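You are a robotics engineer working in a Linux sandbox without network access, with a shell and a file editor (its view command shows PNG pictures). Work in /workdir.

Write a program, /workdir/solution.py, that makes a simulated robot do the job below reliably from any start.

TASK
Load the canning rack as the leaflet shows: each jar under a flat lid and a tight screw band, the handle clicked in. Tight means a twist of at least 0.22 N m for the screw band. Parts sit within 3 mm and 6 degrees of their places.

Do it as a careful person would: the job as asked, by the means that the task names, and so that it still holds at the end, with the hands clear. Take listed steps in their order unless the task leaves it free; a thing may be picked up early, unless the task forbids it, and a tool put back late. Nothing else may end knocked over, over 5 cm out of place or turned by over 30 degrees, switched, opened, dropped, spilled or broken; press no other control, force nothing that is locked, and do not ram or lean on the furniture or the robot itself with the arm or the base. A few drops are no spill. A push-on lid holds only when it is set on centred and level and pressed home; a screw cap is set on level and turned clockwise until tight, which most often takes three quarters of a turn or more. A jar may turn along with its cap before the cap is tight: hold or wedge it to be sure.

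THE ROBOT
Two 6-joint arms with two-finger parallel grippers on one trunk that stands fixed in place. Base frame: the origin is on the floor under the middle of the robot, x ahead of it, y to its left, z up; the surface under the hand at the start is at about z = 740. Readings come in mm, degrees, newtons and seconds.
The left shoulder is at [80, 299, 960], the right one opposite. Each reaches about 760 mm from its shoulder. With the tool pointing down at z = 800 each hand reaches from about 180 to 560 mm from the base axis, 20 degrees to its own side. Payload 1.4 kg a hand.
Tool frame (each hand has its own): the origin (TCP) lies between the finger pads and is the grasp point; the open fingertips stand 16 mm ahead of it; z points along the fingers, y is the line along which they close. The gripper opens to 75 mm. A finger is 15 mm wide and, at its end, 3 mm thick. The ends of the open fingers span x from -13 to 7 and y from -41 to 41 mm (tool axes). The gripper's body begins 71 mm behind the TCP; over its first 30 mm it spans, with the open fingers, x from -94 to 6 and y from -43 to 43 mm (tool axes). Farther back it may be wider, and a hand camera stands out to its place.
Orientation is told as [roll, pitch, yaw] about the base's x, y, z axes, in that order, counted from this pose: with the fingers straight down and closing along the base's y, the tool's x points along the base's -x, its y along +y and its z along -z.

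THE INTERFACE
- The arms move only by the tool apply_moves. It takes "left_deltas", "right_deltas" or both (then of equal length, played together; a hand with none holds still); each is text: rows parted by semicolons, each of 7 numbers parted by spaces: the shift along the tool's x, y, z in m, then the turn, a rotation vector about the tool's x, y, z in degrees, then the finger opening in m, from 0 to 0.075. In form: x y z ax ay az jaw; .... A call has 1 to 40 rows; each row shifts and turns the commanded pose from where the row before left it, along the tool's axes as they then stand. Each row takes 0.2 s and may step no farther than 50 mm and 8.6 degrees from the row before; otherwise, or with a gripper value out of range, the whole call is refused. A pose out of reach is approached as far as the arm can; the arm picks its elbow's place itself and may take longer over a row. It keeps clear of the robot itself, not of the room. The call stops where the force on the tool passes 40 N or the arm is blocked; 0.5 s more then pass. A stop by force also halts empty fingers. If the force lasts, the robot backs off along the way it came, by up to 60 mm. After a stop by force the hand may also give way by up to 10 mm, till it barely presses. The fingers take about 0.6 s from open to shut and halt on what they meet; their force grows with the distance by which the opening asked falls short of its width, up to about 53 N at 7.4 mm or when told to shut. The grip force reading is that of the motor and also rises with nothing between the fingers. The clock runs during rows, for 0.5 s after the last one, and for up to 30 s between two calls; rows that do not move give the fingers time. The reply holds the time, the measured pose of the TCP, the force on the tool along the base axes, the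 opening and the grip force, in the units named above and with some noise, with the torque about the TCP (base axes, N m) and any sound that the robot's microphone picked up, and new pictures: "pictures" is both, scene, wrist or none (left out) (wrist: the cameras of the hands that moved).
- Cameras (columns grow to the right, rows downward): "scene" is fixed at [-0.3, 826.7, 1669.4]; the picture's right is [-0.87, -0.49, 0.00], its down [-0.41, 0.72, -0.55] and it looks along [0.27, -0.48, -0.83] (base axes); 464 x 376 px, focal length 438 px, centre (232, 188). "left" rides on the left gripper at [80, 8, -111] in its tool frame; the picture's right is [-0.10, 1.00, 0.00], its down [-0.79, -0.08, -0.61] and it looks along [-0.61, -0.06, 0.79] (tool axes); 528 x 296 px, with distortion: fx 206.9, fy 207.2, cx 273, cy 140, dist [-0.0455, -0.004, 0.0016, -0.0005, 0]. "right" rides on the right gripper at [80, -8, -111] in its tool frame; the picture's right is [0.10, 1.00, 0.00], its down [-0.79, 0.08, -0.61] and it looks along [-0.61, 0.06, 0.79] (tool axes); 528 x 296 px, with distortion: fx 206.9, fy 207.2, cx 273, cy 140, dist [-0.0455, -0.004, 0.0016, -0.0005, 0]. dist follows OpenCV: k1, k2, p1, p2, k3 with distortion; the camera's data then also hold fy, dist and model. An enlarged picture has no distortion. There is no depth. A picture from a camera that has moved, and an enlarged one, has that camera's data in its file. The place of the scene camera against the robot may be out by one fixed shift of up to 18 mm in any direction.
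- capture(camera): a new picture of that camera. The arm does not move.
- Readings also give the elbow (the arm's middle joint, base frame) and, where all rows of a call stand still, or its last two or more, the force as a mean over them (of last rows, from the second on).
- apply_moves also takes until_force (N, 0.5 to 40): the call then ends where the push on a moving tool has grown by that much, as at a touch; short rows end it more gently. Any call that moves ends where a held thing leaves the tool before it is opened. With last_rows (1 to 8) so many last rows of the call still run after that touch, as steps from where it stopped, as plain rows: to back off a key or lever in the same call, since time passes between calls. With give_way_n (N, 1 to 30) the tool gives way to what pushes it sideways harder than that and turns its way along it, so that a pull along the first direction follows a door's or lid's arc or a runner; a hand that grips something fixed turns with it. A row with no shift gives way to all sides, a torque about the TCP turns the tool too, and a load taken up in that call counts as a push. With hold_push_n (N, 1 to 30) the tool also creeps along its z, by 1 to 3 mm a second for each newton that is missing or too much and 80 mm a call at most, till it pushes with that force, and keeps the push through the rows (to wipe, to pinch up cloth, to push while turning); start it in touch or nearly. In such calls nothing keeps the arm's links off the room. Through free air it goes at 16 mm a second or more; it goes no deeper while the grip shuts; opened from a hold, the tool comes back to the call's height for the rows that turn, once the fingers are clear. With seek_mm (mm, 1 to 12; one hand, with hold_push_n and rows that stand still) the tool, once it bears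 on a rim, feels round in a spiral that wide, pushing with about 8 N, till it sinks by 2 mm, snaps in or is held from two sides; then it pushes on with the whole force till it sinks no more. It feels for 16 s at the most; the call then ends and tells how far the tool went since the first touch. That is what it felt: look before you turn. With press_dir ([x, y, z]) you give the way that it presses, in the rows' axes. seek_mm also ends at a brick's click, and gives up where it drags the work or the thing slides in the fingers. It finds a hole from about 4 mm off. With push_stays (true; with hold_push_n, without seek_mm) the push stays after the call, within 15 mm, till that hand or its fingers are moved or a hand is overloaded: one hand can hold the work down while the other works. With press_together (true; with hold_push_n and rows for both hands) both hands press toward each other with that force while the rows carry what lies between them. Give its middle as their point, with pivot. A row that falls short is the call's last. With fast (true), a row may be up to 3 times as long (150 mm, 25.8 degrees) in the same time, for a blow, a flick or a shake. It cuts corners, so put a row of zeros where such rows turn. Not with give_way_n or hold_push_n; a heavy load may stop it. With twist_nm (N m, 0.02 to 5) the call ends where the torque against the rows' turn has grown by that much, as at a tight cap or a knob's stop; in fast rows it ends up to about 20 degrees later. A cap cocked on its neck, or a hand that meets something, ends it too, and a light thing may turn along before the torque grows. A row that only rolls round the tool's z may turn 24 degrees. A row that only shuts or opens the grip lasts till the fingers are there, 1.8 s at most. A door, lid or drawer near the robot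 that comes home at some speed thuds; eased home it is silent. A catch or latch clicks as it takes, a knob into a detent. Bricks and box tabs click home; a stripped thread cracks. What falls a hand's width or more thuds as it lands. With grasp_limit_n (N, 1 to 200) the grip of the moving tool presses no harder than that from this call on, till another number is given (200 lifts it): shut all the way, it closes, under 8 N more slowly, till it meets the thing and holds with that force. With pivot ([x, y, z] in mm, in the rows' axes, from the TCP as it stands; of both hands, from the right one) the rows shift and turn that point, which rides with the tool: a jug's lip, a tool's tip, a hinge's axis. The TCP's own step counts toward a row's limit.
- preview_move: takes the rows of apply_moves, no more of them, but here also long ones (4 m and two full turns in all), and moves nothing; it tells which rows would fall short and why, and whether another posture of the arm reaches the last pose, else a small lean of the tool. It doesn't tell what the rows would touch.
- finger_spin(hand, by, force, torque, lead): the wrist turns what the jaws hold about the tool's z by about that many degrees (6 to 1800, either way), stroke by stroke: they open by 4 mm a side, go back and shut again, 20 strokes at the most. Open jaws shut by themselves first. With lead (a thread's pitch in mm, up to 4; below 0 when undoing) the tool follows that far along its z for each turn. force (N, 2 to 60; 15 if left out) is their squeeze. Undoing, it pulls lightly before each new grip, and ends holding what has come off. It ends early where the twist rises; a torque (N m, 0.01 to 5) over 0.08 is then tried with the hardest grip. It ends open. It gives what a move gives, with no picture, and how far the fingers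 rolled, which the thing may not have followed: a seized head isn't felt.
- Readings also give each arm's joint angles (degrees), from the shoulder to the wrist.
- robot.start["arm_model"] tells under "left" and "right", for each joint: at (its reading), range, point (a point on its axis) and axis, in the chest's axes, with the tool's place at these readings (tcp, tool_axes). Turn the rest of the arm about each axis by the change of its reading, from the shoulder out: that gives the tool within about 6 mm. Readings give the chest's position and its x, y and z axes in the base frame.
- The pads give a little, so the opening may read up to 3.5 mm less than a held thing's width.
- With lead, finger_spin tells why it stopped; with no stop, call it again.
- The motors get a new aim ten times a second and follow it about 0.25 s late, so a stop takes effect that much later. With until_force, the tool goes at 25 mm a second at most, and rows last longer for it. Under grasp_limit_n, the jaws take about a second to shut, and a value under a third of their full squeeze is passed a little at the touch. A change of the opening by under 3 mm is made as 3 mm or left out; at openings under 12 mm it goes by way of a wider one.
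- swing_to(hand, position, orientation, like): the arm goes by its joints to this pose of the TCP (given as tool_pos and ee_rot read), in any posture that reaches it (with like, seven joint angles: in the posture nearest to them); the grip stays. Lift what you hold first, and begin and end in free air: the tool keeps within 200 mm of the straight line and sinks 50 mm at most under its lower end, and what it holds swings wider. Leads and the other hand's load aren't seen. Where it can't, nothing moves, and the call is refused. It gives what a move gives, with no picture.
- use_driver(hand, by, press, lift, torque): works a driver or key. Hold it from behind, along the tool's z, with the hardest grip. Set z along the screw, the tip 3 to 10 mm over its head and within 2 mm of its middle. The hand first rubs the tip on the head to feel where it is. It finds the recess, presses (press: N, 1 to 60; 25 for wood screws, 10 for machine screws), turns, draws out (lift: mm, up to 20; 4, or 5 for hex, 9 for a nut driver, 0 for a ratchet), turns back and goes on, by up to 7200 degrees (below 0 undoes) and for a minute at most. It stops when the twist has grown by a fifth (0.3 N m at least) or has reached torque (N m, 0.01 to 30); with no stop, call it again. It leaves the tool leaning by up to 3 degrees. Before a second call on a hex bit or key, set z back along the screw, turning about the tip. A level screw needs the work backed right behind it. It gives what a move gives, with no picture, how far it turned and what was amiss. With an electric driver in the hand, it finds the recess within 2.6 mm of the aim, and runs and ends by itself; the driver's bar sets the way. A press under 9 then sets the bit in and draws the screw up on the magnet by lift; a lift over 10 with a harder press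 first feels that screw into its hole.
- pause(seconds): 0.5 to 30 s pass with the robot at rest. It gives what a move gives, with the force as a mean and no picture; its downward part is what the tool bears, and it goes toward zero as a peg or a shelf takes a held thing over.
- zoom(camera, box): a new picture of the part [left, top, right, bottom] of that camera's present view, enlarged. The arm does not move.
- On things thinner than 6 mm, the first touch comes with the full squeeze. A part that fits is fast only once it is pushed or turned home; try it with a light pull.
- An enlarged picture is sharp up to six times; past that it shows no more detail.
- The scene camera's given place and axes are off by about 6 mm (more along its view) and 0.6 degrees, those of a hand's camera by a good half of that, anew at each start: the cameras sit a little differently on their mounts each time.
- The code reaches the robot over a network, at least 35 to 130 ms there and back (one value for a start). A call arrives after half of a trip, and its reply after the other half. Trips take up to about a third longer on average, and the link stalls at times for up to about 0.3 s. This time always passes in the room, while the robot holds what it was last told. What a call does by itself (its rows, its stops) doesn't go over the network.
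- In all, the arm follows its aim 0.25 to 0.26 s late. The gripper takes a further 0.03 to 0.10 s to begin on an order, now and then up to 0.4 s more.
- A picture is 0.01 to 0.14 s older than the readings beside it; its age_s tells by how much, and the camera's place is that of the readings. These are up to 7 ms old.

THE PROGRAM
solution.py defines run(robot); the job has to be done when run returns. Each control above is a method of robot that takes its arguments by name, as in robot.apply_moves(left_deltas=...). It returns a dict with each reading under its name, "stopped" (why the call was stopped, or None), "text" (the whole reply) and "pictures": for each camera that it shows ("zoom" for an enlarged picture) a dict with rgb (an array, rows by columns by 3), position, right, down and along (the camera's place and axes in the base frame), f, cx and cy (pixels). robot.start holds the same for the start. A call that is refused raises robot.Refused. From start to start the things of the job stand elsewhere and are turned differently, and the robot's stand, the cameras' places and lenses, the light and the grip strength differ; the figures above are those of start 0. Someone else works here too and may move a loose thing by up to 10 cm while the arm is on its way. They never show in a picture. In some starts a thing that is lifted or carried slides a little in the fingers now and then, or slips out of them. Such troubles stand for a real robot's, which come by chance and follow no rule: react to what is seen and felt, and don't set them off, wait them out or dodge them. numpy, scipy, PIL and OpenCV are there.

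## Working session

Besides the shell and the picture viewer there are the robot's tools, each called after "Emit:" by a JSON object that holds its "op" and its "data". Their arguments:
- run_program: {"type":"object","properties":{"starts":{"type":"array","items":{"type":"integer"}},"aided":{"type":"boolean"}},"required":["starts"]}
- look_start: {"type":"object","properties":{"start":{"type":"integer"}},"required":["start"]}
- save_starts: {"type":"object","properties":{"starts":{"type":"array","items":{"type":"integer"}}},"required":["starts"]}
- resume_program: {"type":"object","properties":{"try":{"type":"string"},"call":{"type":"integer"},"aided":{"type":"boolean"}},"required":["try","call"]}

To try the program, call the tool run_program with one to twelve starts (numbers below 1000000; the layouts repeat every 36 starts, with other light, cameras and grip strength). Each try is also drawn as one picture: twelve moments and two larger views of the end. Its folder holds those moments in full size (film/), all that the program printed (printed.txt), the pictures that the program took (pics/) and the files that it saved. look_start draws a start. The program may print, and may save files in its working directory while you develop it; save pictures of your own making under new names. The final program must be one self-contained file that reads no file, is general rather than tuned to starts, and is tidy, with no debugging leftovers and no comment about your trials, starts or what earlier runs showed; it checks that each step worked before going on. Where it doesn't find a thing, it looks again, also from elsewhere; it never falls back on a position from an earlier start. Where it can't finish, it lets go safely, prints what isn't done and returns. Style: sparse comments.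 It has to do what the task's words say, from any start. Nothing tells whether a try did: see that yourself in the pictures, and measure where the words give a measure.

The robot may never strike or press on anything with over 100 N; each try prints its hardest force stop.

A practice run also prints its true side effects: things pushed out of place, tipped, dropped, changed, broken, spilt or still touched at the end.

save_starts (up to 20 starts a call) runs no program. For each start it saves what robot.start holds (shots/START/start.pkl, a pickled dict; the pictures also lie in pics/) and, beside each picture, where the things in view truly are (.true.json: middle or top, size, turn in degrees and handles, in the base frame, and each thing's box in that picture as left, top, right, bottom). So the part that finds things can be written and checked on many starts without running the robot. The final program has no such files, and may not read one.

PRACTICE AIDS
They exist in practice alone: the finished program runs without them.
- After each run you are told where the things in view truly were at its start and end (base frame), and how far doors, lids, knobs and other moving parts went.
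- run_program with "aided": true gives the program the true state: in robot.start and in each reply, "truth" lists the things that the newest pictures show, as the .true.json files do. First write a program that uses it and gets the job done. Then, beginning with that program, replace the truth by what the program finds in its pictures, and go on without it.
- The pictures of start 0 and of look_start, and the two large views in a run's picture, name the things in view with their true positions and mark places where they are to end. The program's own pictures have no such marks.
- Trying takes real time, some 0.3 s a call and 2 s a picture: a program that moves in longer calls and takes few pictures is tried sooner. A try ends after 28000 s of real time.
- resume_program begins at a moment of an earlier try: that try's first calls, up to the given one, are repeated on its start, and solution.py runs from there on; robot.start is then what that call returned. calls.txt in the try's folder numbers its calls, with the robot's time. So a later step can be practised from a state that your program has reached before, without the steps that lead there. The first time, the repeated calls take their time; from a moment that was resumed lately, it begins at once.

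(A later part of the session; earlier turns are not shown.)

Emit:
{"op": "run_program", "data": {"starts": [20,21,22,23,24,25,26,27,28,29,30,31]}}

```text
start 20: the program ran to its end; ended at 1235 s after 867 calls; force stops 0; side effects: none; picture: runs/031_start20/film.png
truly, at the start (base frame, mm): canning rack middle [420.0, 295.0, 759.0], turned -177.0 degrees; filled jelly jar middle [318.0, 721.0, 787.0], turned 79.0 degrees; flat jar lid middle [318.0, 80.0, 770.0], turned 180.0 degrees; filled jelly jar middle [352.0, 607.0, 787.0], turned -133.0 degrees; flat jar lid middle [318.0, -10.0, 770.0], turned 180.0 degrees; filled jelly jar middle [352.0, 502.0, 787.0], turned 40.0 degrees; flat jar lid middle [318.0, -100.0, 770.0], turned 180.0 degrees; filled jelly jar middle [483.0, 712.0, 787.0], turned -170.0 degrees; flat jar lid middle [402.0, 80.0, 770.0], turned 180.0 degrees; filled jelly jar middle [452.0, 602.0, 787.0], turned 17.0 degrees; flat jar lid middle [402.0, -10.0, 770.0], turned 180.0 degrees; filled jelly jar middle [471.0, 487.0, 787.0], turned -58.0 degrees; flat jar lid middle [402.0, -100.0, 770.0], turned 180.0 degrees; screw band middle [466.0, 90.0, 757.0], turned 20.0 degrees; screw band middle [486.0, -10.0, 757.0], turned 180.0 degrees; screw band middle [486.0, -100.0, 757.0], turned 180.0 degrees
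truly, at the end (base frame, mm): canning rack middle [420.0, 295.0, 759.0], turned -177.0 degrees; filled jelly jar middle [457.0, 370.0, 784.0], turned 156.0 degrees; flat jar lid middle [335.0, 292.0, 821.0], turned -30.0 degrees; filled jelly jar middle [371.0, 365.0, 784.0], turned -54.0 degrees; flat jar lid middle [372.0, 364.0, 821.0], turned -4.0 degrees; filled jelly jar middle [335.0, 292.0, 784.0], turned 96.0 degrees; flat jar lid middle [466.0, 225.0, 821.0], turned -26.0 degrees; filled jelly jar middle [505.0, 299.0, 784.0], turned -104.0 degrees; flat jar lid middle [383.0, 219.0, 821.0], turned -58.0 degrees; filled jelly jar middle [466.0, 225.0, 784.0], turned 76.0 degrees; flat jar lid middle [457.0, 371.0, 821.0], turned -7.0 degrees; filled jelly jar middle [383.0, 219.0, 784.0], turned 20.0 degrees; flat jar lid middle [505.0, 299.0, 821.0], turned -20.0 degrees; screw band middle [383.0, 219.0, 818.0], turned 128.0 degrees; screw band middle [457.0, 370.0, 818.0], turned -17.0 degrees; screw band middle [466.0, 225.0, 818.0], turned -47.0 degrees

start 21: the program ran to its end; ended at 1206 s after 797 calls; force stops 0; side effects: none; picture: runs/031_start21/film.png
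truly, at the start (base frame, mm): canning rack middle [488.0, 188.0, 759.0], turned -171.0 degrees; filled jelly jar middle [428.0, 623.0, 787.0], turned -58.0 degrees; flat jar lid middle [347.0, -30.0, 770.0], turned -178.0 degrees; filled jelly jar middle [415.0, 505.0, 787.0], turned -130.0 degrees; flat jar lid middle [350.0, -120.0, 770.0], turned -178.0 degrees; filled jelly jar middle [364.0, 398.0, 787.0], turned -166.0 degrees; flat jar lid middle [353.0, -210.0, 770.0], turned -178.0 degrees; filled jelly jar middle [595.0, 603.0, 787.0], turned 134.0 degrees; flat jar lid middle [431.0, -27.0, 770.0], turned -178.0 degrees; filled jelly jar middle [515.0, 505.0, 787.0], turned 20.0 degrees; flat jar lid middle [434.0, -117.0, 770.0], turned -178.0 degrees; filled jelly jar middle [515.0, 415.0, 787.0], turned 70.0 degrees; flat jar lid middle [437.0, -207.0, 770.0], turned -178.0 degrees; screw band middle [515.0, -24.0, 757.0], turned -178.0 degrees; screw band middle [499.0, -101.0, 757.0], turned 156.0 degrees; screw band middle [390.0, -29.0, 757.0], turned 121.0 degrees
truly, at the end (base frame, mm): canning rack middle [487.0, 189.0, 759.0], turned -171.0 degrees; filled jelly jar middle [519.0, 267.0, 784.0], turned 1.0 degrees; flat jar lid middle [403.0, 178.0, 821.0], turned -64.0 degrees; filled jelly jar middle [435.0, 256.0, 784.0], turned -62.0 degrees; flat jar lid middle [458.0, 110.0, 821.0], turned -54.0 degrees; filled jelly jar middle [403.0, 177.0, 784.0], turned -90.0 degrees; flat jar lid middle [542.0, 122.0, 821.0], turned -69.0 degrees; filled jelly jar middle [572.0, 200.0, 784.0], turned -35.0 degrees; flat jar lid middle [435.0, 257.0, 821.0], turned -71.0 degrees; filled jelly jar middle [542.0, 121.0, 784.0], turned 45.0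 degrees; filled jelly jar middle [458.0, 111.0, 784.0], turned 134.0 degrees; flat jar lid middle [571.0, 200.0, 821.0], turned 96.0 degrees; screw band middle [519.0, 267.0, 818.0], turned -34.0 degrees; screw band middle [542.0, 121.0, 818.0], turned -119.0 degrees; screw band middle [458.0, 111.0, 818.0], turned -137.0 degrees; screw band middle [435.0, 256.0, 818.0], turned 144.0 degrees

start 22: the program ran to its end; ended at 1333 s after 967 calls; force stops 0; side effects: none; picture: runs/031_start22/film.png
truly, at the start (base frame, mm): canning rack middle [320.0, 190.0, 759.0], turned 90.0 degrees; filled jelly jar middle [236.0, 631.0, 787.0], turned 58.0 degrees; flat jar lid middle [268.0, -20.0, 770.0], turned 180.0 degrees; filled jelly jar middle [260.0, 501.0, 787.0], turned -56.0 degrees; flat jar lid middle [268.0, -110.0, 770.0], turned 180.0 degrees; filled jelly jar middle [247.0, 396.0, 787.0], turned 52.0 degrees; flat jar lid middle [268.0, -200.0, 770.0], turned 180.0 degrees; filled jelly jar middle [340.0, 581.0, 787.0], turned -179.0 degrees; flat jar lid middle [352.0, -20.0, 770.0], turned 180.0 degrees; filled jelly jar middle [396.0, 505.0, 787.0], turned 23.0 degrees; flat jar lid middle [352.0, -110.0, 770.0], turned 180.0 degrees; filled jelly jar middle [402.0, 400.0, 787.0], turned -98.0 degrees; flat jar lid middle [352.0, -200.0, 770.0], turned 180.0 degrees; screw band middle [312.0, -21.0, 757.0], turned -98.0 degrees; screw band middle [447.0, -78.0, 757.0], turned 59.0 degrees; screw band middle [421.0, -223.0, 757.0], turned -66.0 degrees
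truly, at the end (base frame, mm): canning rack middle [319.0, 190.0, 759.0], turned 90.0 degrees; filled jelly jar middle [319.0, 107.0, 784.0], turned 63.0 degrees; flat jar lid middle [244.0, 149.0, 821.0], turned -45.0 degrees; filled jelly jar middle [244.0, 149.0, 784.0], turned 23.0 degrees; flat jar lid middle [319.0, 107.0, 821.0], turned -51.0 degrees; flat jar lid middle [247.0, 234.0, 821.0], turned -47.0 degrees; filled jelly jar middle [394.0, 149.0, 784.0], turned -128.0 degrees; flat jar lid middle [319.0, 277.0, 821.0], turned -55.0 degrees; filled jelly jar middle [393.0, 234.0, 784.0], turned 70.0 degrees; flat jar lid middle [393.0, 234.0, 821.0], turned -47.0 degrees; filled jelly jar middle [319.0, 277.0, 784.0], turned -17.0 degrees; flat jar lid middle [394.0, 148.0, 821.0], turned -24.0 degrees; screw band middle [319.0, 107.0, 818.0], turned 0.0 degrees; screw band middle [393.0, 234.0, 818.0], turned 175.0 degrees; screw band middle [394.0, 149.0, 818.0], turned 95.0 degrees; screw band middle [247.0, 235.0, 818.0], turned 62.0 degrees

start 23: the program ran to its end; ended at 1307 s after 907 calls; force stops 0; side effects: none; picture: runs/031_start23/film.png
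truly, at the start (base frame, mm): canning rack middle [324.0, 184.0, 759.0], turned -93.0 degrees; filled jelly jar middle [192.0, 586.0, 787.0], turned 154.0 degrees; flat jar lid middle [218.0, -20.0, 770.0], turned 180.0 degrees; filled jelly jar middle [224.0, 477.0, 787.0], turned -130.0 degrees; flat jar lid middle [218.0, -110.0, 770.0], turned 180.0 degrees; filled jelly jar middle [224.0, 387.0, 787.0], turned -80.0 degrees; flat jar lid middle [218.0, -200.0, 770.0], turned 180.0 degrees; filled jelly jar middle [307.0, 595.0, 787.0], turned -160.0 degrees; flat jar lid middle [302.0, -20.0, 770.0], turned 180.0 degrees; filled jelly jar middle [324.0, 477.0, 787.0], turned 20.0 degrees; flat jar lid middle [302.0, -110.0, 770.0], turned 180.0 degrees; filled jelly jar middle [324.0, 387.0, 787.0], turned 70.0 degrees; flat jar lid middle [302.0, -200.0, 770.0], turned 180.0 degrees; screw band middle [352.0, -23.0, 757.0], turned 76.0 degrees; screw band middle [386.0, -110.0, 757.0], turned 180.0 degrees; screw band middle [387.0, -218.0, 757.0], turned -164.0 degrees
truly, at the end (base frame, mm): canning rack middle [323.0, 184.0, 759.0], turned -93.0 degrees; filled jelly jar middle [400.0, 225.0, 784.0], turned 158.0 degrees; flat jar lid middle [327.0, 270.0, 821.0], turned -77.0 degrees; filled jelly jar middle [246.0, 147.0, 784.0], turned -100.0 degrees; flat jar lid middle [251.0, 233.0, 821.0], turned -51.0 degrees; filled jelly jar middle [252.0, 233.0, 784.0], turned 46.0 degrees; flat jar lid middle [246.0, 147.0, 821.0], turned -39.0 degrees; filled jelly jar middle [396.0, 140.0, 784.0], turned -36.0 degrees; flat jar lid middle [320.0, 102.0, 821.0], turned -89.0 degrees; filled jelly jar middle [320.0, 101.0, 784.0], turned 55.0 degrees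; flat jar lid middle [400.0, 225.0, 821.0], turned -49.0 degrees; filled jelly jar middle [327.0, 271.0, 784.0], turned 158.0 degrees; flat jar lid middle [396.0, 140.0, 821.0], turned 51.0 degrees; screw band middle [327.0, 271.0, 818.0], turned -138.0 degrees; screw band middle [320.0, 101.0, 818.0], turned -66.0 degrees; screw band middle [396.0, 140.0, 818.0], turned 53.0 degrees

start 24: the program ran to its end; ended at 1122 s after 776 calls; force stops 0; side effects: none; picture: runs/031_start24/film.png
truly, at the start (base frame, mm): canning rack middle [375.0, 225.0, 759.0], turned -91.0 degrees; filled jelly jar middle [286.0, 673.0, 787.0], turned 52.0 degrees; flat jar lid middle [268.0, 30.0, 770.0], turned 179.0 degrees; filled jelly jar middle [287.0, 553.0, 787.0], turned -128.0 degrees; flat jar lid middle [268.0, -60.0, 770.0], turned -180.0 degrees; filled jelly jar middle [290.0, 463.0, 787.0], turned -78.0 degrees; flat jar lid middle [268.0, -150.0, 770.0], turned -180.0 degrees; filled jelly jar middle [410.0, 687.0, 787.0], turned 0.0 degrees; flat jar lid middle [352.0, 30.0, 770.0], turned -180.0 degrees; filled jelly jar middle [419.0, 568.0, 787.0], turned -66.0 degrees; flat jar lid middle [352.0, -60.0, 770.0], turned -180.0 degrees; filled jelly jar middle [429.0, 443.0, 787.0], turned 91.0 degrees; flat jar lid middle [352.0, -150.0, 770.0], turned -180.0 degrees; screw band middle [436.0, 30.0, 757.0], turned 180.0 degrees; screw band middle [224.0, 31.0, 755.0], turned 67.0 degrees; screw band middle [391.0, -56.0, 757.0], turned 24.0 degrees
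truly, at the end (base frame, mm): canning rack middle [375.0, 225.0, 759.0], turned -91.0 degrees; filled jelly jar middle [374.0, 140.0, 784.0], turned 85.0 degrees; flat jar lid middle [299.0, 185.0, 821.0], turned -60.0 degrees; filled jelly jar middle [299.0, 185.0, 784.0], turned -82.0 degrees; flat jar lid middle [374.0, 140.0, 821.0], turned -44.0 degrees; filled jelly jar middle [303.0, 270.0, 784.0], turned -21.0 degrees; flat jar lid middle [303.0, 270.0, 821.0], turned -29.0 degrees; filled jelly jar middle [446.0, 182.0, 784.0], turned 37.0 degrees; flat jar lid middle [375.0, 311.0, 821.0], turned -41.0 degrees; filled jelly jar middle [450.0, 267.0, 784.0], turned -27.0 degrees; flat jar lid middle [450.0, 267.0, 821.0], turned -104.0 degrees; filled jelly jar middle [375.0, 311.0, 784.0], turned 108.0 degrees; flat jar lid middle [445.0, 182.0, 821.0], turned -38.0 degrees; screw band middle [375.0, 311.0, 818.0], turned -54.0 degrees; screw band middle [303.0, 270.0, 818.0], turned 149.0 degrees; screw band middle [374.0, 140.0, 818.0], turned 123.0 degrees

start 25: the program ran to its end; ended at 1212 s after 822 calls; force stops 0; side effects: none; picture: runs/031_start25/film.png
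truly, at the start (base frame, mm): canning rack middle [418.0, 277.0, 759.0], turned -88.0 degrees; filled jelly jar middle [325.0, 692.0, 787.0], turned -22.0 degrees; flat jar lid middle [318.0, 80.0, 770.0], turned 180.0 degrees; filled jelly jar middle [298.0, 608.0, 787.0], turned 105.0 degrees; flat jar lid middle [318.0, -10.0, 770.0], turned 180.0 degrees; filled jelly jar middle [298.0, 519.0, 787.0], turned -13.0 degrees; flat jar lid middle [318.0, -100.0, 770.0], turned 180.0 degrees; filled jelly jar middle [525.0, 720.0, 787.0], turned 75.0 degrees; flat jar lid middle [402.0, 80.0, 770.0], turned 180.0 degrees; filled jelly jar middle [419.0, 652.0, 787.0], turned 79.0 degrees; flat jar lid middle [402.0, -10.0, 770.0], turned 180.0 degrees; filled jelly jar middle [432.0, 498.0, 787.0], turned 70.0 degrees; flat jar lid middle [402.0, -100.0, 770.0], turned 180.0 degrees; screw band middle [486.0, 80.0, 757.0], turned 180.0 degrees; screw band middle [486.0, -10.0, 757.0], turned 180.0 degrees; screw band middle [486.0, -100.0, 757.0], turned 180.0 degrees
truly, at the end (base frame, mm): canning rack middle [417.0, 277.0, 759.0], turned -88.0 degrees; filled jelly jar middle [421.0, 193.0, 784.0], turned 22.0 degrees; flat jar lid middle [341.0, 317.0, 821.0], turned -12.0 degrees; filled jelly jar middle [347.0, 234.0, 784.0], turned 155.0 degrees; flat jar lid middle [346.0, 234.0, 821.0], turned -30.0 degrees; filled jelly jar middle [341.0, 317.0, 784.0], turned 68.0 degrees; flat jar lid middle [491.0, 321.0, 821.0], turned -16.0 degrees; filled jelly jar middle [493.0, 236.0, 784.0], turned 165.0 degrees; flat jar lid middle [414.0, 364.0, 821.0], turned -24.0 degrees; filled jelly jar middle [491.0, 321.0, 784.0], turned 135.0 degrees; flat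 jar lid middle [421.0, 193.0, 821.0], turned -40.0 degrees; filled jelly jar middle [414.0, 364.0, 784.0], turned 165.0 degrees; flat jar lid middle [494.0, 236.0, 821.0], turned -29.0 degrees; screw band middle [414.0, 364.0, 818.0], turned -38.0 degrees; screw band middle [421.0, 193.0, 818.0], turned -51.0 degrees; screw band middle [493.0, 236.0, 818.0], turned -44.0 degrees

start 26: the program ran to its end; ended at 595 s after 460 calls; force stops 0; side effects: none; picture: runs/031_start26/film.png
truly, at the start (base frame, mm): canning rack middle [479.0, 139.0, 759.0], turned -89.0 degrees; filled jelly jar middle [366.0, 560.0, 787.0], turned -142.0 degrees; flat jar lid middle [351.0, -75.0, 770.0], turned -176.0 degrees; filled jelly jar middle [570.0, 560.0, 787.0], turned 175.0 degrees; flat jar lid middle [357.0, -165.0, 770.0], turned -176.0 degrees; filled jelly jar middle [487.0, 530.0, 787.0], turned 171.0 degrees; flat jar lid middle [362.0, -255.0, 770.0], turned -176.0 degrees; filled jelly jar middle [408.0, 474.0, 787.0], turned 98.0 degrees; flat jar lid middle [435.0, -70.0, 770.0], turned -176.0 degrees; filled jelly jar middle [488.0, 439.0, 787.0], turned 20.0 degrees; flat jar lid middle [441.0, -160.0, 770.0], turned -176.0 degrees; filled jelly jar middle [437.0, 354.0, 787.0], turned 91.0 degrees; flat jar lid middle [446.0, -250.0, 770.0], turned -176.0 degrees; screw band middle [506.0, -79.0, 757.0], turned -172.0 degrees; screw band middle [506.0, -159.0, 757.0], turned -73.0 degrees; screw band middle [357.0, -123.0, 757.0], turned -59.0 degrees
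truly, at the end (base frame, mm): canning rack middle [479.0, 139.0, 759.0], turned -89.0 degrees; filled jelly jar middle [480.0, 224.0, 784.0], turned 167.0 degrees; flat jar lid middle [404.0, 180.0, 821.0], turned -128.0 degrees; filled jelly jar middle [551.0, 97.0, 784.0], turned 125.0 degrees; flat jar lid middle [480.0, 224.0, 821.0], turned -114.0 degrees; filled jelly jar middle [554.0, 183.0, 784.0], turned 137.0 degrees; flat jar lid middle [554.0, 183.0, 821.0], turned -129.0 degrees; filled jelly jar middle [407.0, 95.0, 784.0], turned 40.0 degrees; flat jar lid middle [407.0, 94.0, 821.0], turned -162.0 degrees; filled jelly jar middle [482.0, 53.0, 784.0], turned -29.0 degrees; flat jar lid middle [482.0, 54.0, 821.0], turned -156.0 degrees; filled jelly jar middle [404.0, 180.0, 784.0], turned 63.0 degrees; flat jar lid middle [536.0, 55.0, 770.0], turned 68.0 degrees; screw band middle [506.0, -79.0, 757.0], turned -172.0 degrees; screw band middle [506.0, -159.0, 757.0], turned -73.0 degrees; screw band middle [357.0, -123.0, 757.0], turned -59.0 degrees
Not done, as the fingers missed the band on its jar. Still left: 6 bands to screw tight, the handle to click in.

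start 27: the program ran to its end; ended at 1060 s after 715 calls; force stops 0; side effects: none; picture: runs/031_start27/film.png
truly, at the start (base frame, mm): canning rack middle [420.0, 310.0, 759.0], turned 178.0 degrees; filled jelly jar middle [314.0, 736.0, 787.0], turned 164.0 degrees; flat jar lid middle [268.0, 80.0, 770.0], turned 180.0 degrees; filled jelly jar middle [395.0, 712.0, 787.0], turned -89.0 degrees; flat jar lid middle [268.0, -10.0, 770.0], turned 180.0 degrees; filled jelly jar middle [288.0, 579.0, 787.0], turned -124.0 degrees; flat jar lid middle [268.0, -100.0, 770.0], turned 180.0 degrees; filled jelly jar middle [487.0, 705.0, 787.0], turned 164.0 degrees; flat jar lid middle [352.0, 80.0, 770.0], turned 180.0 degrees; filled jelly jar middle [400.0, 607.0, 787.0], turned 18.0 degrees; flat jar lid middle [352.0, -10.0, 770.0], turned 180.0 degrees; filled jelly jar middle [442.0, 492.0, 787.0], turned -125.0 degrees; flat jar lid middle [352.0, -100.0, 770.0], turned 180.0 degrees; screw band middle [404.0, 94.0, 757.0], turned -132.0 degrees; screw band middle [273.0, -55.0, 757.0], turned 33.0 degrees; screw band middle [401.0, -23.0, 757.0], turned 16.0 degrees
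truly, at the end (base frame, mm): canning rack middle [419.0, 309.0, 759.0], turned 178.0 degrees; filled jelly jar middle [459.0, 236.0, 784.0], turned -155.0 degrees; flat jar lid middle [333.0, 312.0, 821.0], turned 8.0 degrees; filled jelly jar middle [463.0, 381.0, 784.0], turned 4.0 degrees; flat jar lid middle [377.0, 384.0, 821.0], turned 17.0 degrees; filled jelly jar middle [332.0, 313.0, 784.0], turned -34.0 degrees; flat jar lid middle [463.0, 380.0, 821.0], turned 26.0 degrees; filled jelly jar middle [505.0, 305.0, 784.0], turned -130.0 degrees; flat jar lid middle [375.0, 236.0, 821.0], turned -72.0 degrees; filled jelly jar middle [377.0, 385.0, 784.0], turned 101.0 degrees; flat jar lid middle [459.0, 236.0, 821.0], turned -33.0 degrees; filled jelly jar middle [375.0, 236.0, 784.0], turned -47.0 degrees; screw band middle [375.0, 236.0, 818.0], turned -5.0 degrees; screw band middle [377.0, 385.0, 818.0], turned -149.0 degrees; screw band middle [459.0, 236.0, 818.0], turned 152.0 degrees; screw band middle [463.0, 381.0, 818.0], turned -25.0 degrees

start 28: the program ran to its end; ended at 1147 s after 798 calls; force stops 0; side effects: none; picture: runs/031_start28/film.png
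truly, at the start (base frame, mm): canning rack middle [447.0, 197.0, 759.0], turned -91.0 degrees; filled jelly jar middle [379.0, 553.0, 787.0], turned -76.0 degrees; flat jar lid middle [267.0, -19.0, 770.0], turned -180.0 degrees; filled jelly jar middle [264.0, 614.0, 787.0], turned -35.0 degrees; flat jar lid middle [267.0, -109.0, 770.0], turned -180.0 degrees; filled jelly jar middle [248.0, 396.0, 787.0], turned 173.0 degrees; flat jar lid middle [268.0, -199.0, 770.0], turned -180.0 degrees; filled jelly jar middle [376.0, 697.0, 767.0], turned 4.0 degrees; flat jar lid middle [351.0, -19.0, 770.0], turned -180.0 degrees; filled jelly jar middle [465.0, 517.0, 787.0], turned -118.0 degrees; flat jar lid middle [351.0, -109.0, 770.0], turned -180.0 degrees; filled jelly jar middle [391.0, 412.0, 787.0], turned 69.0 degrees; flat jar lid middle [352.0, -199.0, 770.0], turned -180.0 degrees; screw band middle [452.0, 8.0, 757.0], turned 60.0 degrees; screw band middle [260.0, -69.0, 757.0], turned -60.0 degrees; screw band middle [436.0, -198.0, 757.0], turned -180.0 degrees
truly, at the end (base frame, mm): canning rack middle [447.0, 197.0, 759.0], turned -91.0 degrees; filled jelly jar middle [522.0, 241.0, 784.0], turned -8.0 degrees; flat jar lid middle [373.0, 157.0, 821.0], turned -16.0 degrees; filled jelly jar middle [447.0, 113.0, 784.0], turned 14.0 degrees; flat jar lid middle [447.0, 113.0, 821.0], turned -28.0 degrees; filled jelly jar middle [374.0, 242.0, 784.0], turned -117.0 degrees; flat jar lid middle [374.0, 242.0, 821.0], turned -17.0 degrees; filled jelly jar middle [372.0, 157.0, 784.0], turned 13.0 degrees; flat jar lid middle [447.0, 284.0, 821.0], turned -33.0 degrees; filled jelly jar middle [521.0, 153.0, 784.0], turned -40.0 degrees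; flat jar lid middle [521.0, 241.0, 821.0], turned -20.0 degrees; filled jelly jar middle [447.0, 284.0, 784.0], turned 151.0 degrees; flat jar lid middle [521.0, 152.0, 821.0], turned -20.0 degrees; screw band middle [447.0, 113.0, 818.0], turned 180.0 degrees; screw band middle [447.0, 284.0, 818.0], turned 94.0 degrees; screw band middle [521.0, 153.0, 818.0], turned -28.0 degrees

start 29: the program ran to its end; ended at 995 s after 831 calls; force stops 1, the hardest at 40 N; side effects: none; picture: runs/031_start29/film.png
truly, at the start (base frame, mm): canning rack middle [328.0, 250.0, 759.0], turned -87.0 degrees; filled jelly jar middle [272.0, 688.0, 787.0], turned -31.0 degrees; flat jar lid middle [200.0, 25.0, 770.0], turned -178.0 degrees; filled jelly jar middle [242.0, 586.0, 787.0], turned 85.0 degrees; flat jar lid middle [202.0, -65.0, 770.0], turned -178.0 degrees; filled jelly jar middle [189.0, 447.0, 787.0], turned 139.0 degrees; flat jar lid middle [205.0, -155.0, 770.0], turned -178.0 degrees; filled jelly jar middle [410.0, 639.0, 787.0], turned -100.0 degrees; flat jar lid middle [283.0, 27.0, 770.0], turned -178.0 degrees; filled jelly jar middle [340.0, 550.0, 787.0], turned 20.0 degrees; flat jar lid middle [286.0, -63.0, 770.0], turned -178.0 degrees; filled jelly jar middle [319.0, 457.0, 787.0], turned 81.0 degrees; flat jar lid middle [289.0, -153.0, 770.0], turned -178.0 degrees; screw band middle [365.0, -71.0, 757.0], turned 113.0 degrees; screw band middle [248.0, -157.0, 757.0], turned -26.0 degrees; screw band middle [373.0, -150.0, 757.0], turned -178.0 degrees
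truly, at the end (base frame, mm): canning rack middle [328.0, 250.0, 759.0], turned -87.0 degrees; filled jelly jar middle [401.0, 296.0, 784.0], turned -94.0 degrees; flat jar lid middle [200.0, 25.0, 770.0], turned -178.0 degrees; filled jelly jar middle [326.0, 335.0, 784.0], turned 34.0 degrees; flat jar lid middle [202.0, -65.0, 770.0], turned -178.0 degrees; filled jelly jar middle [251.0, 288.0, 784.0], turned 101.0 degrees; flat jar lid middle [326.0, 335.0, 821.0], turned -173.0 degrees; filled jelly jar middle [403.0, 209.0, 784.0], turned -158.0 degrees; flat jar lid middle [402.0, 296.0, 821.0], turned -128.0 degrees; filled jelly jar middle [333.0, 164.0, 784.0], turned -63.0 degrees; flat jar lid middle [403.0, 209.0, 821.0], turned -134.0 degrees; filled jelly jar middle [258.0, 203.0, 784.0], turned 23.0 degrees; flat jar lid middle [333.0, 164.0, 821.0], turned -141.0 degrees; screw band middle [365.0, -71.0, 757.0], turned 113.0 degrees; screw band middle [248.0, -157.0, 757.0], turned -26.0 degrees; screw band middle [373.0, -150.0, 757.0], turned -178.0 degrees
Not done, as a lid is out of reach. Still left: 2 lids to set on, 6 bands to screw tight, the handle to click in.

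start 30: the program crashed; ended at 2257 s after 1700 calls; force stops 0; side effects: rack handle is still touched; picture: runs/031_start30/film.png
truly, at the start (base frame, mm): canning rack middle [517.0, 160.0, 759.0], turned -7.0 degrees; filled jelly jar middle [365.0, 583.0, 787.0], turned -89.0 degrees; flat jar lid middle [368.0, -70.0, 770.0], turned 180.0 degrees; filled jelly jar middle [400.0, 459.0, 787.0], turned 138.0 degrees; flat jar lid middle [368.0, -160.0, 770.0], turned 180.0 degrees; filled jelly jar middle [408.0, 375.0, 787.0], turned -81.0 degrees; flat jar lid middle [368.0, -250.0, 770.0], turned 180.0 degrees; filled jelly jar middle [481.0, 590.0, 787.0], turned -165.0 degrees; flat jar lid middle [452.0, -70.0, 770.0], turned 180.0 degrees; filled jelly jar middle [512.0, 474.0, 787.0], turned -105.0 degrees; flat jar lid middle [452.0, -160.0, 770.0], turned 180.0 degrees; filled jelly jar middle [508.0, 374.0, 787.0], turned 69.0 degrees; flat jar lid middle [452.0, -250.0, 770.0], turned 180.0 degrees; screw band middle [536.0, -70.0, 757.0], turned 180.0 degrees; screw band middle [490.0, -159.0, 757.0], turned -68.0 degrees; screw band middle [369.0, -200.0, 757.0], turned 126.0 degrees
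truly, at the end (base frame, mm): canning rack middle [516.0, 160.0, 759.0], turned -7.0 degrees; filled jelly jar middle [466.0, 93.0, 784.0], turned -47.0 degrees; flat jar lid middle [483.0, 240.0, 821.0], turned -33.0 degrees; filled jelly jar middle [483.0, 240.0, 784.0], turned -149.0 degrees; flat jar lid middle [567.0, 230.0, 821.0], turned -29.0 degrees; filled jelly jar middle [430.0, 168.0, 784.0], turned -6.0 degrees; flat jar lid middle [602.0, 148.0, 821.0], turned 124.0 degrees; filled jelly jar middle [602.0, 148.0, 784.0], turned 50.0 degrees; flat jar lid middle [466.0, 93.0, 821.0], turned -53.0 degrees; filled jelly jar middle [550.0, 80.0, 784.0], turned 52.0 degrees; flat jar lid middle [550.0, 80.0, 821.0], turned 28.0 degrees; filled jelly jar middle [568.0, 230.0, 784.0], turned 143.0 degrees; flat jar lid middle [431.0, 168.0, 821.0], turned -13.0 degrees; screw band middle [550.0, 80.0, 818.0], turned 24.0 degrees; screw band middle [602.0, 148.0, 818.0], turned -155.0 degrees; screw band middle [568.0, 230.0, 818.0], turned -102.0 degrees
call budget

start 31: the program ran to its end; ended at 1219 s after 862 calls; force stops 0; side effects: none; picture: runs/031_start31/film.png
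truly, at the start (base frame, mm): canning rack middle [411.0, 341.0, 759.0], turned 172.0 degrees; filled jelly jar middle [287.0, 757.0, 787.0], turned -35.0 degrees; flat jar lid middle [318.0, 130.0, 770.0], turned 180.0 degrees; filled jelly jar middle [313.0, 669.0, 787.0], turned 83.0 degrees; flat jar lid middle [318.0, 40.0, 770.0], turned 180.0 degrees; filled jelly jar middle [401.0, 567.0, 787.0], turned 149.0 degrees; flat jar lid middle [318.0, -50.0, 770.0], turned 180.0 degrees; filled jelly jar middle [526.0, 764.0, 787.0], turned -29.0 degrees; flat jar lid middle [402.0, 130.0, 770.0], turned 180.0 degrees; filled jelly jar middle [404.0, 764.0, 787.0], turned 52.0 degrees; flat jar lid middle [402.0, 40.0, 770.0], turned 180.0 degrees; filled jelly jar middle [485.0, 565.0, 787.0], turned -4.0 degrees; flat jar lid middle [402.0, -50.0, 770.0], turned 180.0 degrees; screw band middle [466.0, 112.0, 757.0], turned -53.0 degrees; screw band middle [363.0, 36.0, 757.0], turned -43.0 degrees; screw band middle [475.0, -28.0, 757.0], turned -26.0 degrees
truly, at the end (base frame, mm): canning rack middle [411.0, 341.0, 759.0], turned 172.0 degrees; filled jelly jar middle [442.0, 264.0, 784.0], turned -5.0 degrees; flat jar lid middle [326.0, 353.0, 821.0], turned -61.0 degrees; filled jelly jar middle [357.0, 274.0, 784.0], turned 143.0 degrees; flat jar lid middle [357.0, 274.0, 821.0], turned -51.0 degrees; filled jelly jar middle [326.0, 354.0, 784.0], turned -162.0 degrees; flat jar lid middle [462.0, 409.0, 821.0], turned -15.0 degrees; filled jelly jar middle [494.0, 330.0, 784.0], turned 47.0 degrees; flat jar lid middle [377.0, 420.0, 821.0], turned -18.0 degrees; filled jelly jar middle [462.0, 409.0, 784.0], turned 109.0 degrees; flat jar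 lid middle [442.0, 263.0, 821.0], turned -82.0 degrees; filled jelly jar middle [377.0, 420.0, 784.0], turned 131.0 degrees; flat jar lid middle [494.0, 329.0, 821.0], turned -13.0 degrees; screw band middle [442.0, 264.0, 818.0], turned 58.0 degrees; screw band middle [377.0, 420.0, 818.0], turned 112.0 degrees; screw band middle [462.0, 409.0, 818.0], turned 119.0 degrees
```

```bash
cd /workdir/runs; for s in 20 21 22 23 24 25 27 28 31; do echo "=== $s"; grep -E "TROUBLE|review|!!|pinch|  lifted|tight | land | push | rod |lying|draw nearer|put down" 031_start$s/notes.txt | grep -v "scan" | cut -c1-130; done
```

```text
=== 20
350 465s tight ([-1.46 -1.24 -0.79] 0.51) 
416 572s tight ([-3.4 1.2 -0.5] 0.31) 
474 667s tight ([-2.7 0.8 -0.2] 0.81) 
538 770s tight ([-0.74 0.31 -0.34] 0.29) 
552 794s put down band [360.8 32.9 764.0] [-0.76 -0.28 1.40]
618 902s tight ([-3.4 0.7 -1.0] 0.80) 
828 1186s tight ([-1.8 2.6 -0.5] 1.00) 
843 1203s rod 30.24 [0.6 3.9 -0.0] 0.83 False
851 1214s land [0.00 0.00 0.00] [1.4 0.7 2.3] 2.47
860 1225s land [0.00 0.00 0.00] [-1.20 -0.53 0.10] -11.74
862 !! apply_moves None ['heard: snap']
862 1228s push 7 [1.0 3.5 -21.2] True
=== 21
298 390s pinch -1.56 10 [0.60 -0.45 1.28]
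393 528s tight ([-0.92 -0.66 -0.50] 0.61) 
460 638s tight ([-0.44 -0.08 -0.58] 0.38) 
520 742s tight ([-0.5 -0.2 -1.9] 0.52) 
589 858s tight ([0.0 2.2 -1.3] 0.59) 
605 886s put down band [388.5 -75.6 764.0] [-0.8 -0.2 -2.3]
689 1025s tight ([-0.3 3.3 -0.6] 0.62) 
702 1049s put down band [493.8 -50.7 764.0] [-2.3 -1.1 -1.3]
768 1165s tight ([-2.1 3.0 -0.3] 0.89) 
783 1184s rod 37.84 [-0.84 0.39 -0.00] 0.62 False
788 1191s land [0.00 0.00 0.00] [-2.6 -0.2 -4.6] -20.23
790 1194s push 7 [-6.3 0.8 -20.5] False
791 1195s push 11 [-5.7 0.3 -20.4] False
792 !! apply_moves None ['heard: snap']
792 1197s push 14 [3.7 -1.0 -21.2] True
=== 22
15 !! apply_moves None ["left hand out of reach, approached as far as the arm can: row 6 (row 6: the arm would meet the robot's bo
317 386s put down lid [265.8 -21.2 772.9] [-0.5 -1.8 0.4]
407 525s tight ([3.0 0.9 -1.5] 0.85) 
473 631s tight ([1.3 2.4 -1.3] 0.60) 
567 765s tight ([1.6 1.2 -1.2] 0.44) 
580 786s put down band [307.9 -66.4 764.0] [-0.68 0.80 0.39]
701 954s tight ([0.6 2.5 -2.0] 0.64) 
715 976s put down band [306.2 -65.3 764.0] [-1.16 0.39 0.11]
777 !! apply_moves None ["left hand out of reach, approached as far as the arm can: row 25 (row 25: the arm would meet the robot's
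787 !! apply_moves None ["left hand out of reach, approached as far as the arm can: row 25 (row 25: the arm would meet the robot's
795 !! apply_moves None ["left hand out of reach, approached as far as the arm can: row 25 (row 25: the arm would meet the robot's
816 1116s tight ([0.63 0.81 -1.45] 0.73) 
850 1160s put down band [307.9 -66.4 764.0] [0.03 -0.10 0.37]
924 1278s tight ([0.2 2.3 0.3] 1.32) 
938 1294s rod 14.91 [-0.26 -0.43 -0.00] 0.84 True
947 1305s land [0.00 0.00 0.00] [-2.4 -1.3 -1.9] -2.39
955 1315s land [0.00 0.00 0.00] [-0.4 -0.3 -3.0] -10.31
957 1318s push 7 [-0.4 0.1 -24.5] False
958 1319s push 11 [-0.3 -0.1 -24.8] False
959 1320s push 14 [-0.1 -0.5 -24.8] False
960 1322s push 17 [-0.5 -0.5 -25.1] False
961 1323s push 21 [-0.5 0.5 -25.3] False
962 !! apply_moves None ['heard: snap']
962 1324s push 26 [-4.0 0.1 -27.5] True
=== 23
15 !! apply_moves None ["left hand out of reach, approached as far as the arm can: row 6 (row 6: the arm would meet the robot's bo
276 !! apply_moves None ["left hand out of reach, approached as far as the arm can: row 17 (row 17: the arm would meet the robot's
300 !! apply_moves None ["left hand out of reach, approached as far as the arm can: row 1 (row 1: the arm would meet the robot's b
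303 !! apply_moves None ["left hand out of reach, approached as far as the arm can: row 2 (row 2: the arm would meet the robot's b
328 417s pinch 1.98 10 [1.39 0.27 1.04]
372 478s put down band [261.0 -70.3 764.0] [-1.16 1.28 -0.60]
383 494s pinch 3.99 10 [-0.2 -0.4 1.6]
391 505s pinch -3.83 10 [0.02 -0.86 0.40]
495 671s tight ([1.4 1.3 -1.9] 0.90) 
593 814s tight ([1.7 2.4 -1.0] 0.40) 
657 918s tight ([1.1 0.4 -1.6] 0.36) 
675 941s   lifted 0 [3.5 0.3 0.4] 
724 1025s tight ([0.05 0.96 -0.89] 0.28) 
768 !! apply_moves None ["left hand out of reach, approached as far as the arm can: row 26 (row 26: the arm would meet the robot's
790 1130s tight ([-1.28 0.25 -0.55] 0.35) 
803 1152s put down band [370.1 -69.5 764.0] [-0.29 0.25 -0.09]
875 1266s tight ([0.3 3.0 -0.0] 0.65) 
889 1281s rod 10.13 [0.02 0.17 -0.00] 0.91 True
897 1292s land [0.00 0.00 0.00] [-0.6 1.0 -1.6] -10.41
899 1295s push 7 [-1.1 1.1 -21.4] False
900 1296s push 11 [-1.3 1.1 -22.1] False
901 1298s push 14 [-1.0 1.2 -22.4] False
902 !! apply_moves None ['heard: snap']
902 1299s push 17 [-0.5 1.3 -23.3] True
=== 24
242 314s pinch -2.36 10 [-0.08 0.12 0.92]
286 369s pinch -6.25 10 [-0.24 0.40 -0.44]
294 380s pinch 5.74 10 [0.97 -0.68 0.36]
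382 511s tight ([-4.5 2.0 -1.6] 0.83) 
404 538s   lifted 13 [4.1 0.4 1.1] 
465 635s tight ([-0.6 2.3 -3.9] 1.52) 
528 736s tight ([-0.6 0.3 -2.7] 0.81) 
595 842s tight ([-2.8 2.9 -2.4] 0.86) 
612 868s put down band [435.1 28.4 764.0] [-0.4 -0.2 3.0]
678 978s tight ([-3.5 1.7 -1.4] 0.52) 
749 1087s tight ([-1.3 2.8 -1.0] 0.46) 
763 1103s rod 15.09 [-0.08 1.19 -0.00] 0.95 True
768 1110s land [0.00 0.00 0.00] [0.20 0.99 -1.27] -10.40
770 1113s push 7 [-2.9 0.2 -20.6] False
771 !! apply_moves None ['heard: snap']
771 1114s push 11 [-1.7 -1.0 -21.3] True
=== 25
372 497s tight ([-0.7 -2.0 -1.0] 0.33) 
438 603s tight ([-0.43 -0.32 -0.70] 0.64) 
497 702s tight ([-1.1 -0.5 -2.2] 0.58) 
559 803s tight ([-2.0 2.6 -2.5] 1.14) 
577 830s put down band [488.3 78.6 764.0] [0.12 -1.48 0.95]
644 943s tight ([-0.4 0.2 -2.2] 0.85) 
649 953s draw nearer right [633.5 -24.7 761.5]
673 983s put down band [621.6 -43.4 764.8] [-0.59 -0.19 -0.19]
691 1014s draw nearer right [620.2 -43.0 764.1]
703 1030s draw nearer right [601.9 -63.6 765.2]
725 1061s put down band [362.2 32.2 764.0] [-1.23 -0.46 0.73]
789 1169s tight ([-4.4 -0.7 -1.0] 0.59) 
804 1186s rod 33.39 [0.92 0.55 -0.00] 0.58 False
813 1198s land [0.00 0.00 0.00] [-0.37 0.19 -0.62] -10.96
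815 1202s push 7 [-7.2 0.2 -22.4] False
816 1203s push 11 [-6.6 0.9 -22.2] False
817 !! apply_moves None ['heard: snap']
817 1204s push 14 [3.6 0.4 -22.8] True
=== 27
359 486s tight ([-0.1 -2.9 -0.7] 0.87) 
418 583s tight ([-3.0 -1.9 -0.1] 0.03) 
479 684s tight ([-2.2 1.6 0.0] 0.66) 
542 787s tight ([-3.4 -0.2 -0.5] 0.98) 
603 886s tight ([-0.84 -1.22 -0.18] 0.69) 
618 912s put down band [307.8 35.0 764.0] [-1.26 -0.62 -0.23]
682 1019s tight ([-3.9 -0.1 0.7] 0.68) 
698 1037s rod 19.79 [-0.03 0.33 -0.00] 0.86 True
707 1049s land [0.00 0.00 0.00] [-1.0 0.2 -2.3] -12.80
709 1052s push 7 [-4.8 0.2 -20.9] False
710 !! apply_moves None ['heard: snap']
710 1053s push 11 [-2.8 0.2 -21.9] True
=== 28
155 193s lying 0.54 [372.3 699.2 773.0] 99.00
155 193s lying grip -3.00 [13.0 -11.1 98.4] False
171 220s lying 0.86 [385.4 483.5 778.0] 114.00
171 220s lying grip -33.00 [-34.7 22.5 109.9] True
182 241s put down jar [390.8 412.4 824.0] [1.14 -0.69 1.18]
413 544s tight ([0.4 -0.3 -2.2] 0.20) 
476 644s tight ([0.5 4.4 -2.3] 0.73) 
539 744s tight ([1.1 0.9 -2.7] 0.78) 
602 845s tight ([-2.8 2.2 -2.0] 0.35) 
619 870s put down band [311.6 -66.7 764.0] [-0.11 0.05 -0.75]
683 975s tight ([-1.8 1.7 -1.3] 0.15) 
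699 1000s put down band [311.6 -66.7 764.0] [-0.98 -0.26 0.08]
765 1107s tight ([-1.3 2.1 -1.4] 0.26) 
779 1122s rod 15.20 [0.55 1.18 0.00] 0.95 True
788 1133s land [0.00 0.00 0.00] [-1.0 0.3 -2.6] -17.05
790 1136s push 7 [-0.9 0.7 -21.8] False
791 1137s push 11 [-0.5 0.7 -21.5] False
792 1138s push 14 [-0.0 0.7 -21.3] False
793 !! apply_moves None ['heard: snap']
793 1140s push 17 [2.4 1.2 -22.1] True
=== 31
343 427s put down band [642.8 -9.1 754.9] [-0.47 -0.27 -0.04]
354 442s pinch -1.16 10 [0.0 -0.6 1.6]
363 457s pinch -5.25 10 [-0.13 0.34 -1.07]
433 568s tight ([-2.5 0.3 -0.7] 0.58) 
504 679s tight ([-2.3 1.3 -1.0] 0.39) 
570 782s tight ([-1.7 1.3 -0.5] 0.27) 
633 883s tight ([-3.8 1.5 -1.4] 0.94) 
653 912s put down band [468.6 111.6 764.0] [0.02 0.05 0.30]
718 1019s tight ([-3.5 -0.1 -0.2] 0.18) 
749 1056s draw nearer left [621.8 120.2 762.9]
830 1179s tight ([-2.3 0.6 0.2] 0.75) 
844 1195s rod 33.48 [0.78 0.07 -0.00] 0.76 False
853 1207s land [0.00 0.00 0.00] [-0.4 2.2 -1.7] -13.60
855 1210s push 7 [-1.4 1.3 -20.4] False
856 1211s push 11 [-0.7 1.8 -20.2] False
857 !! apply_moves None ['heard: snap']
857 1212s push 14 [3.5 2.5 -20.9] True
```

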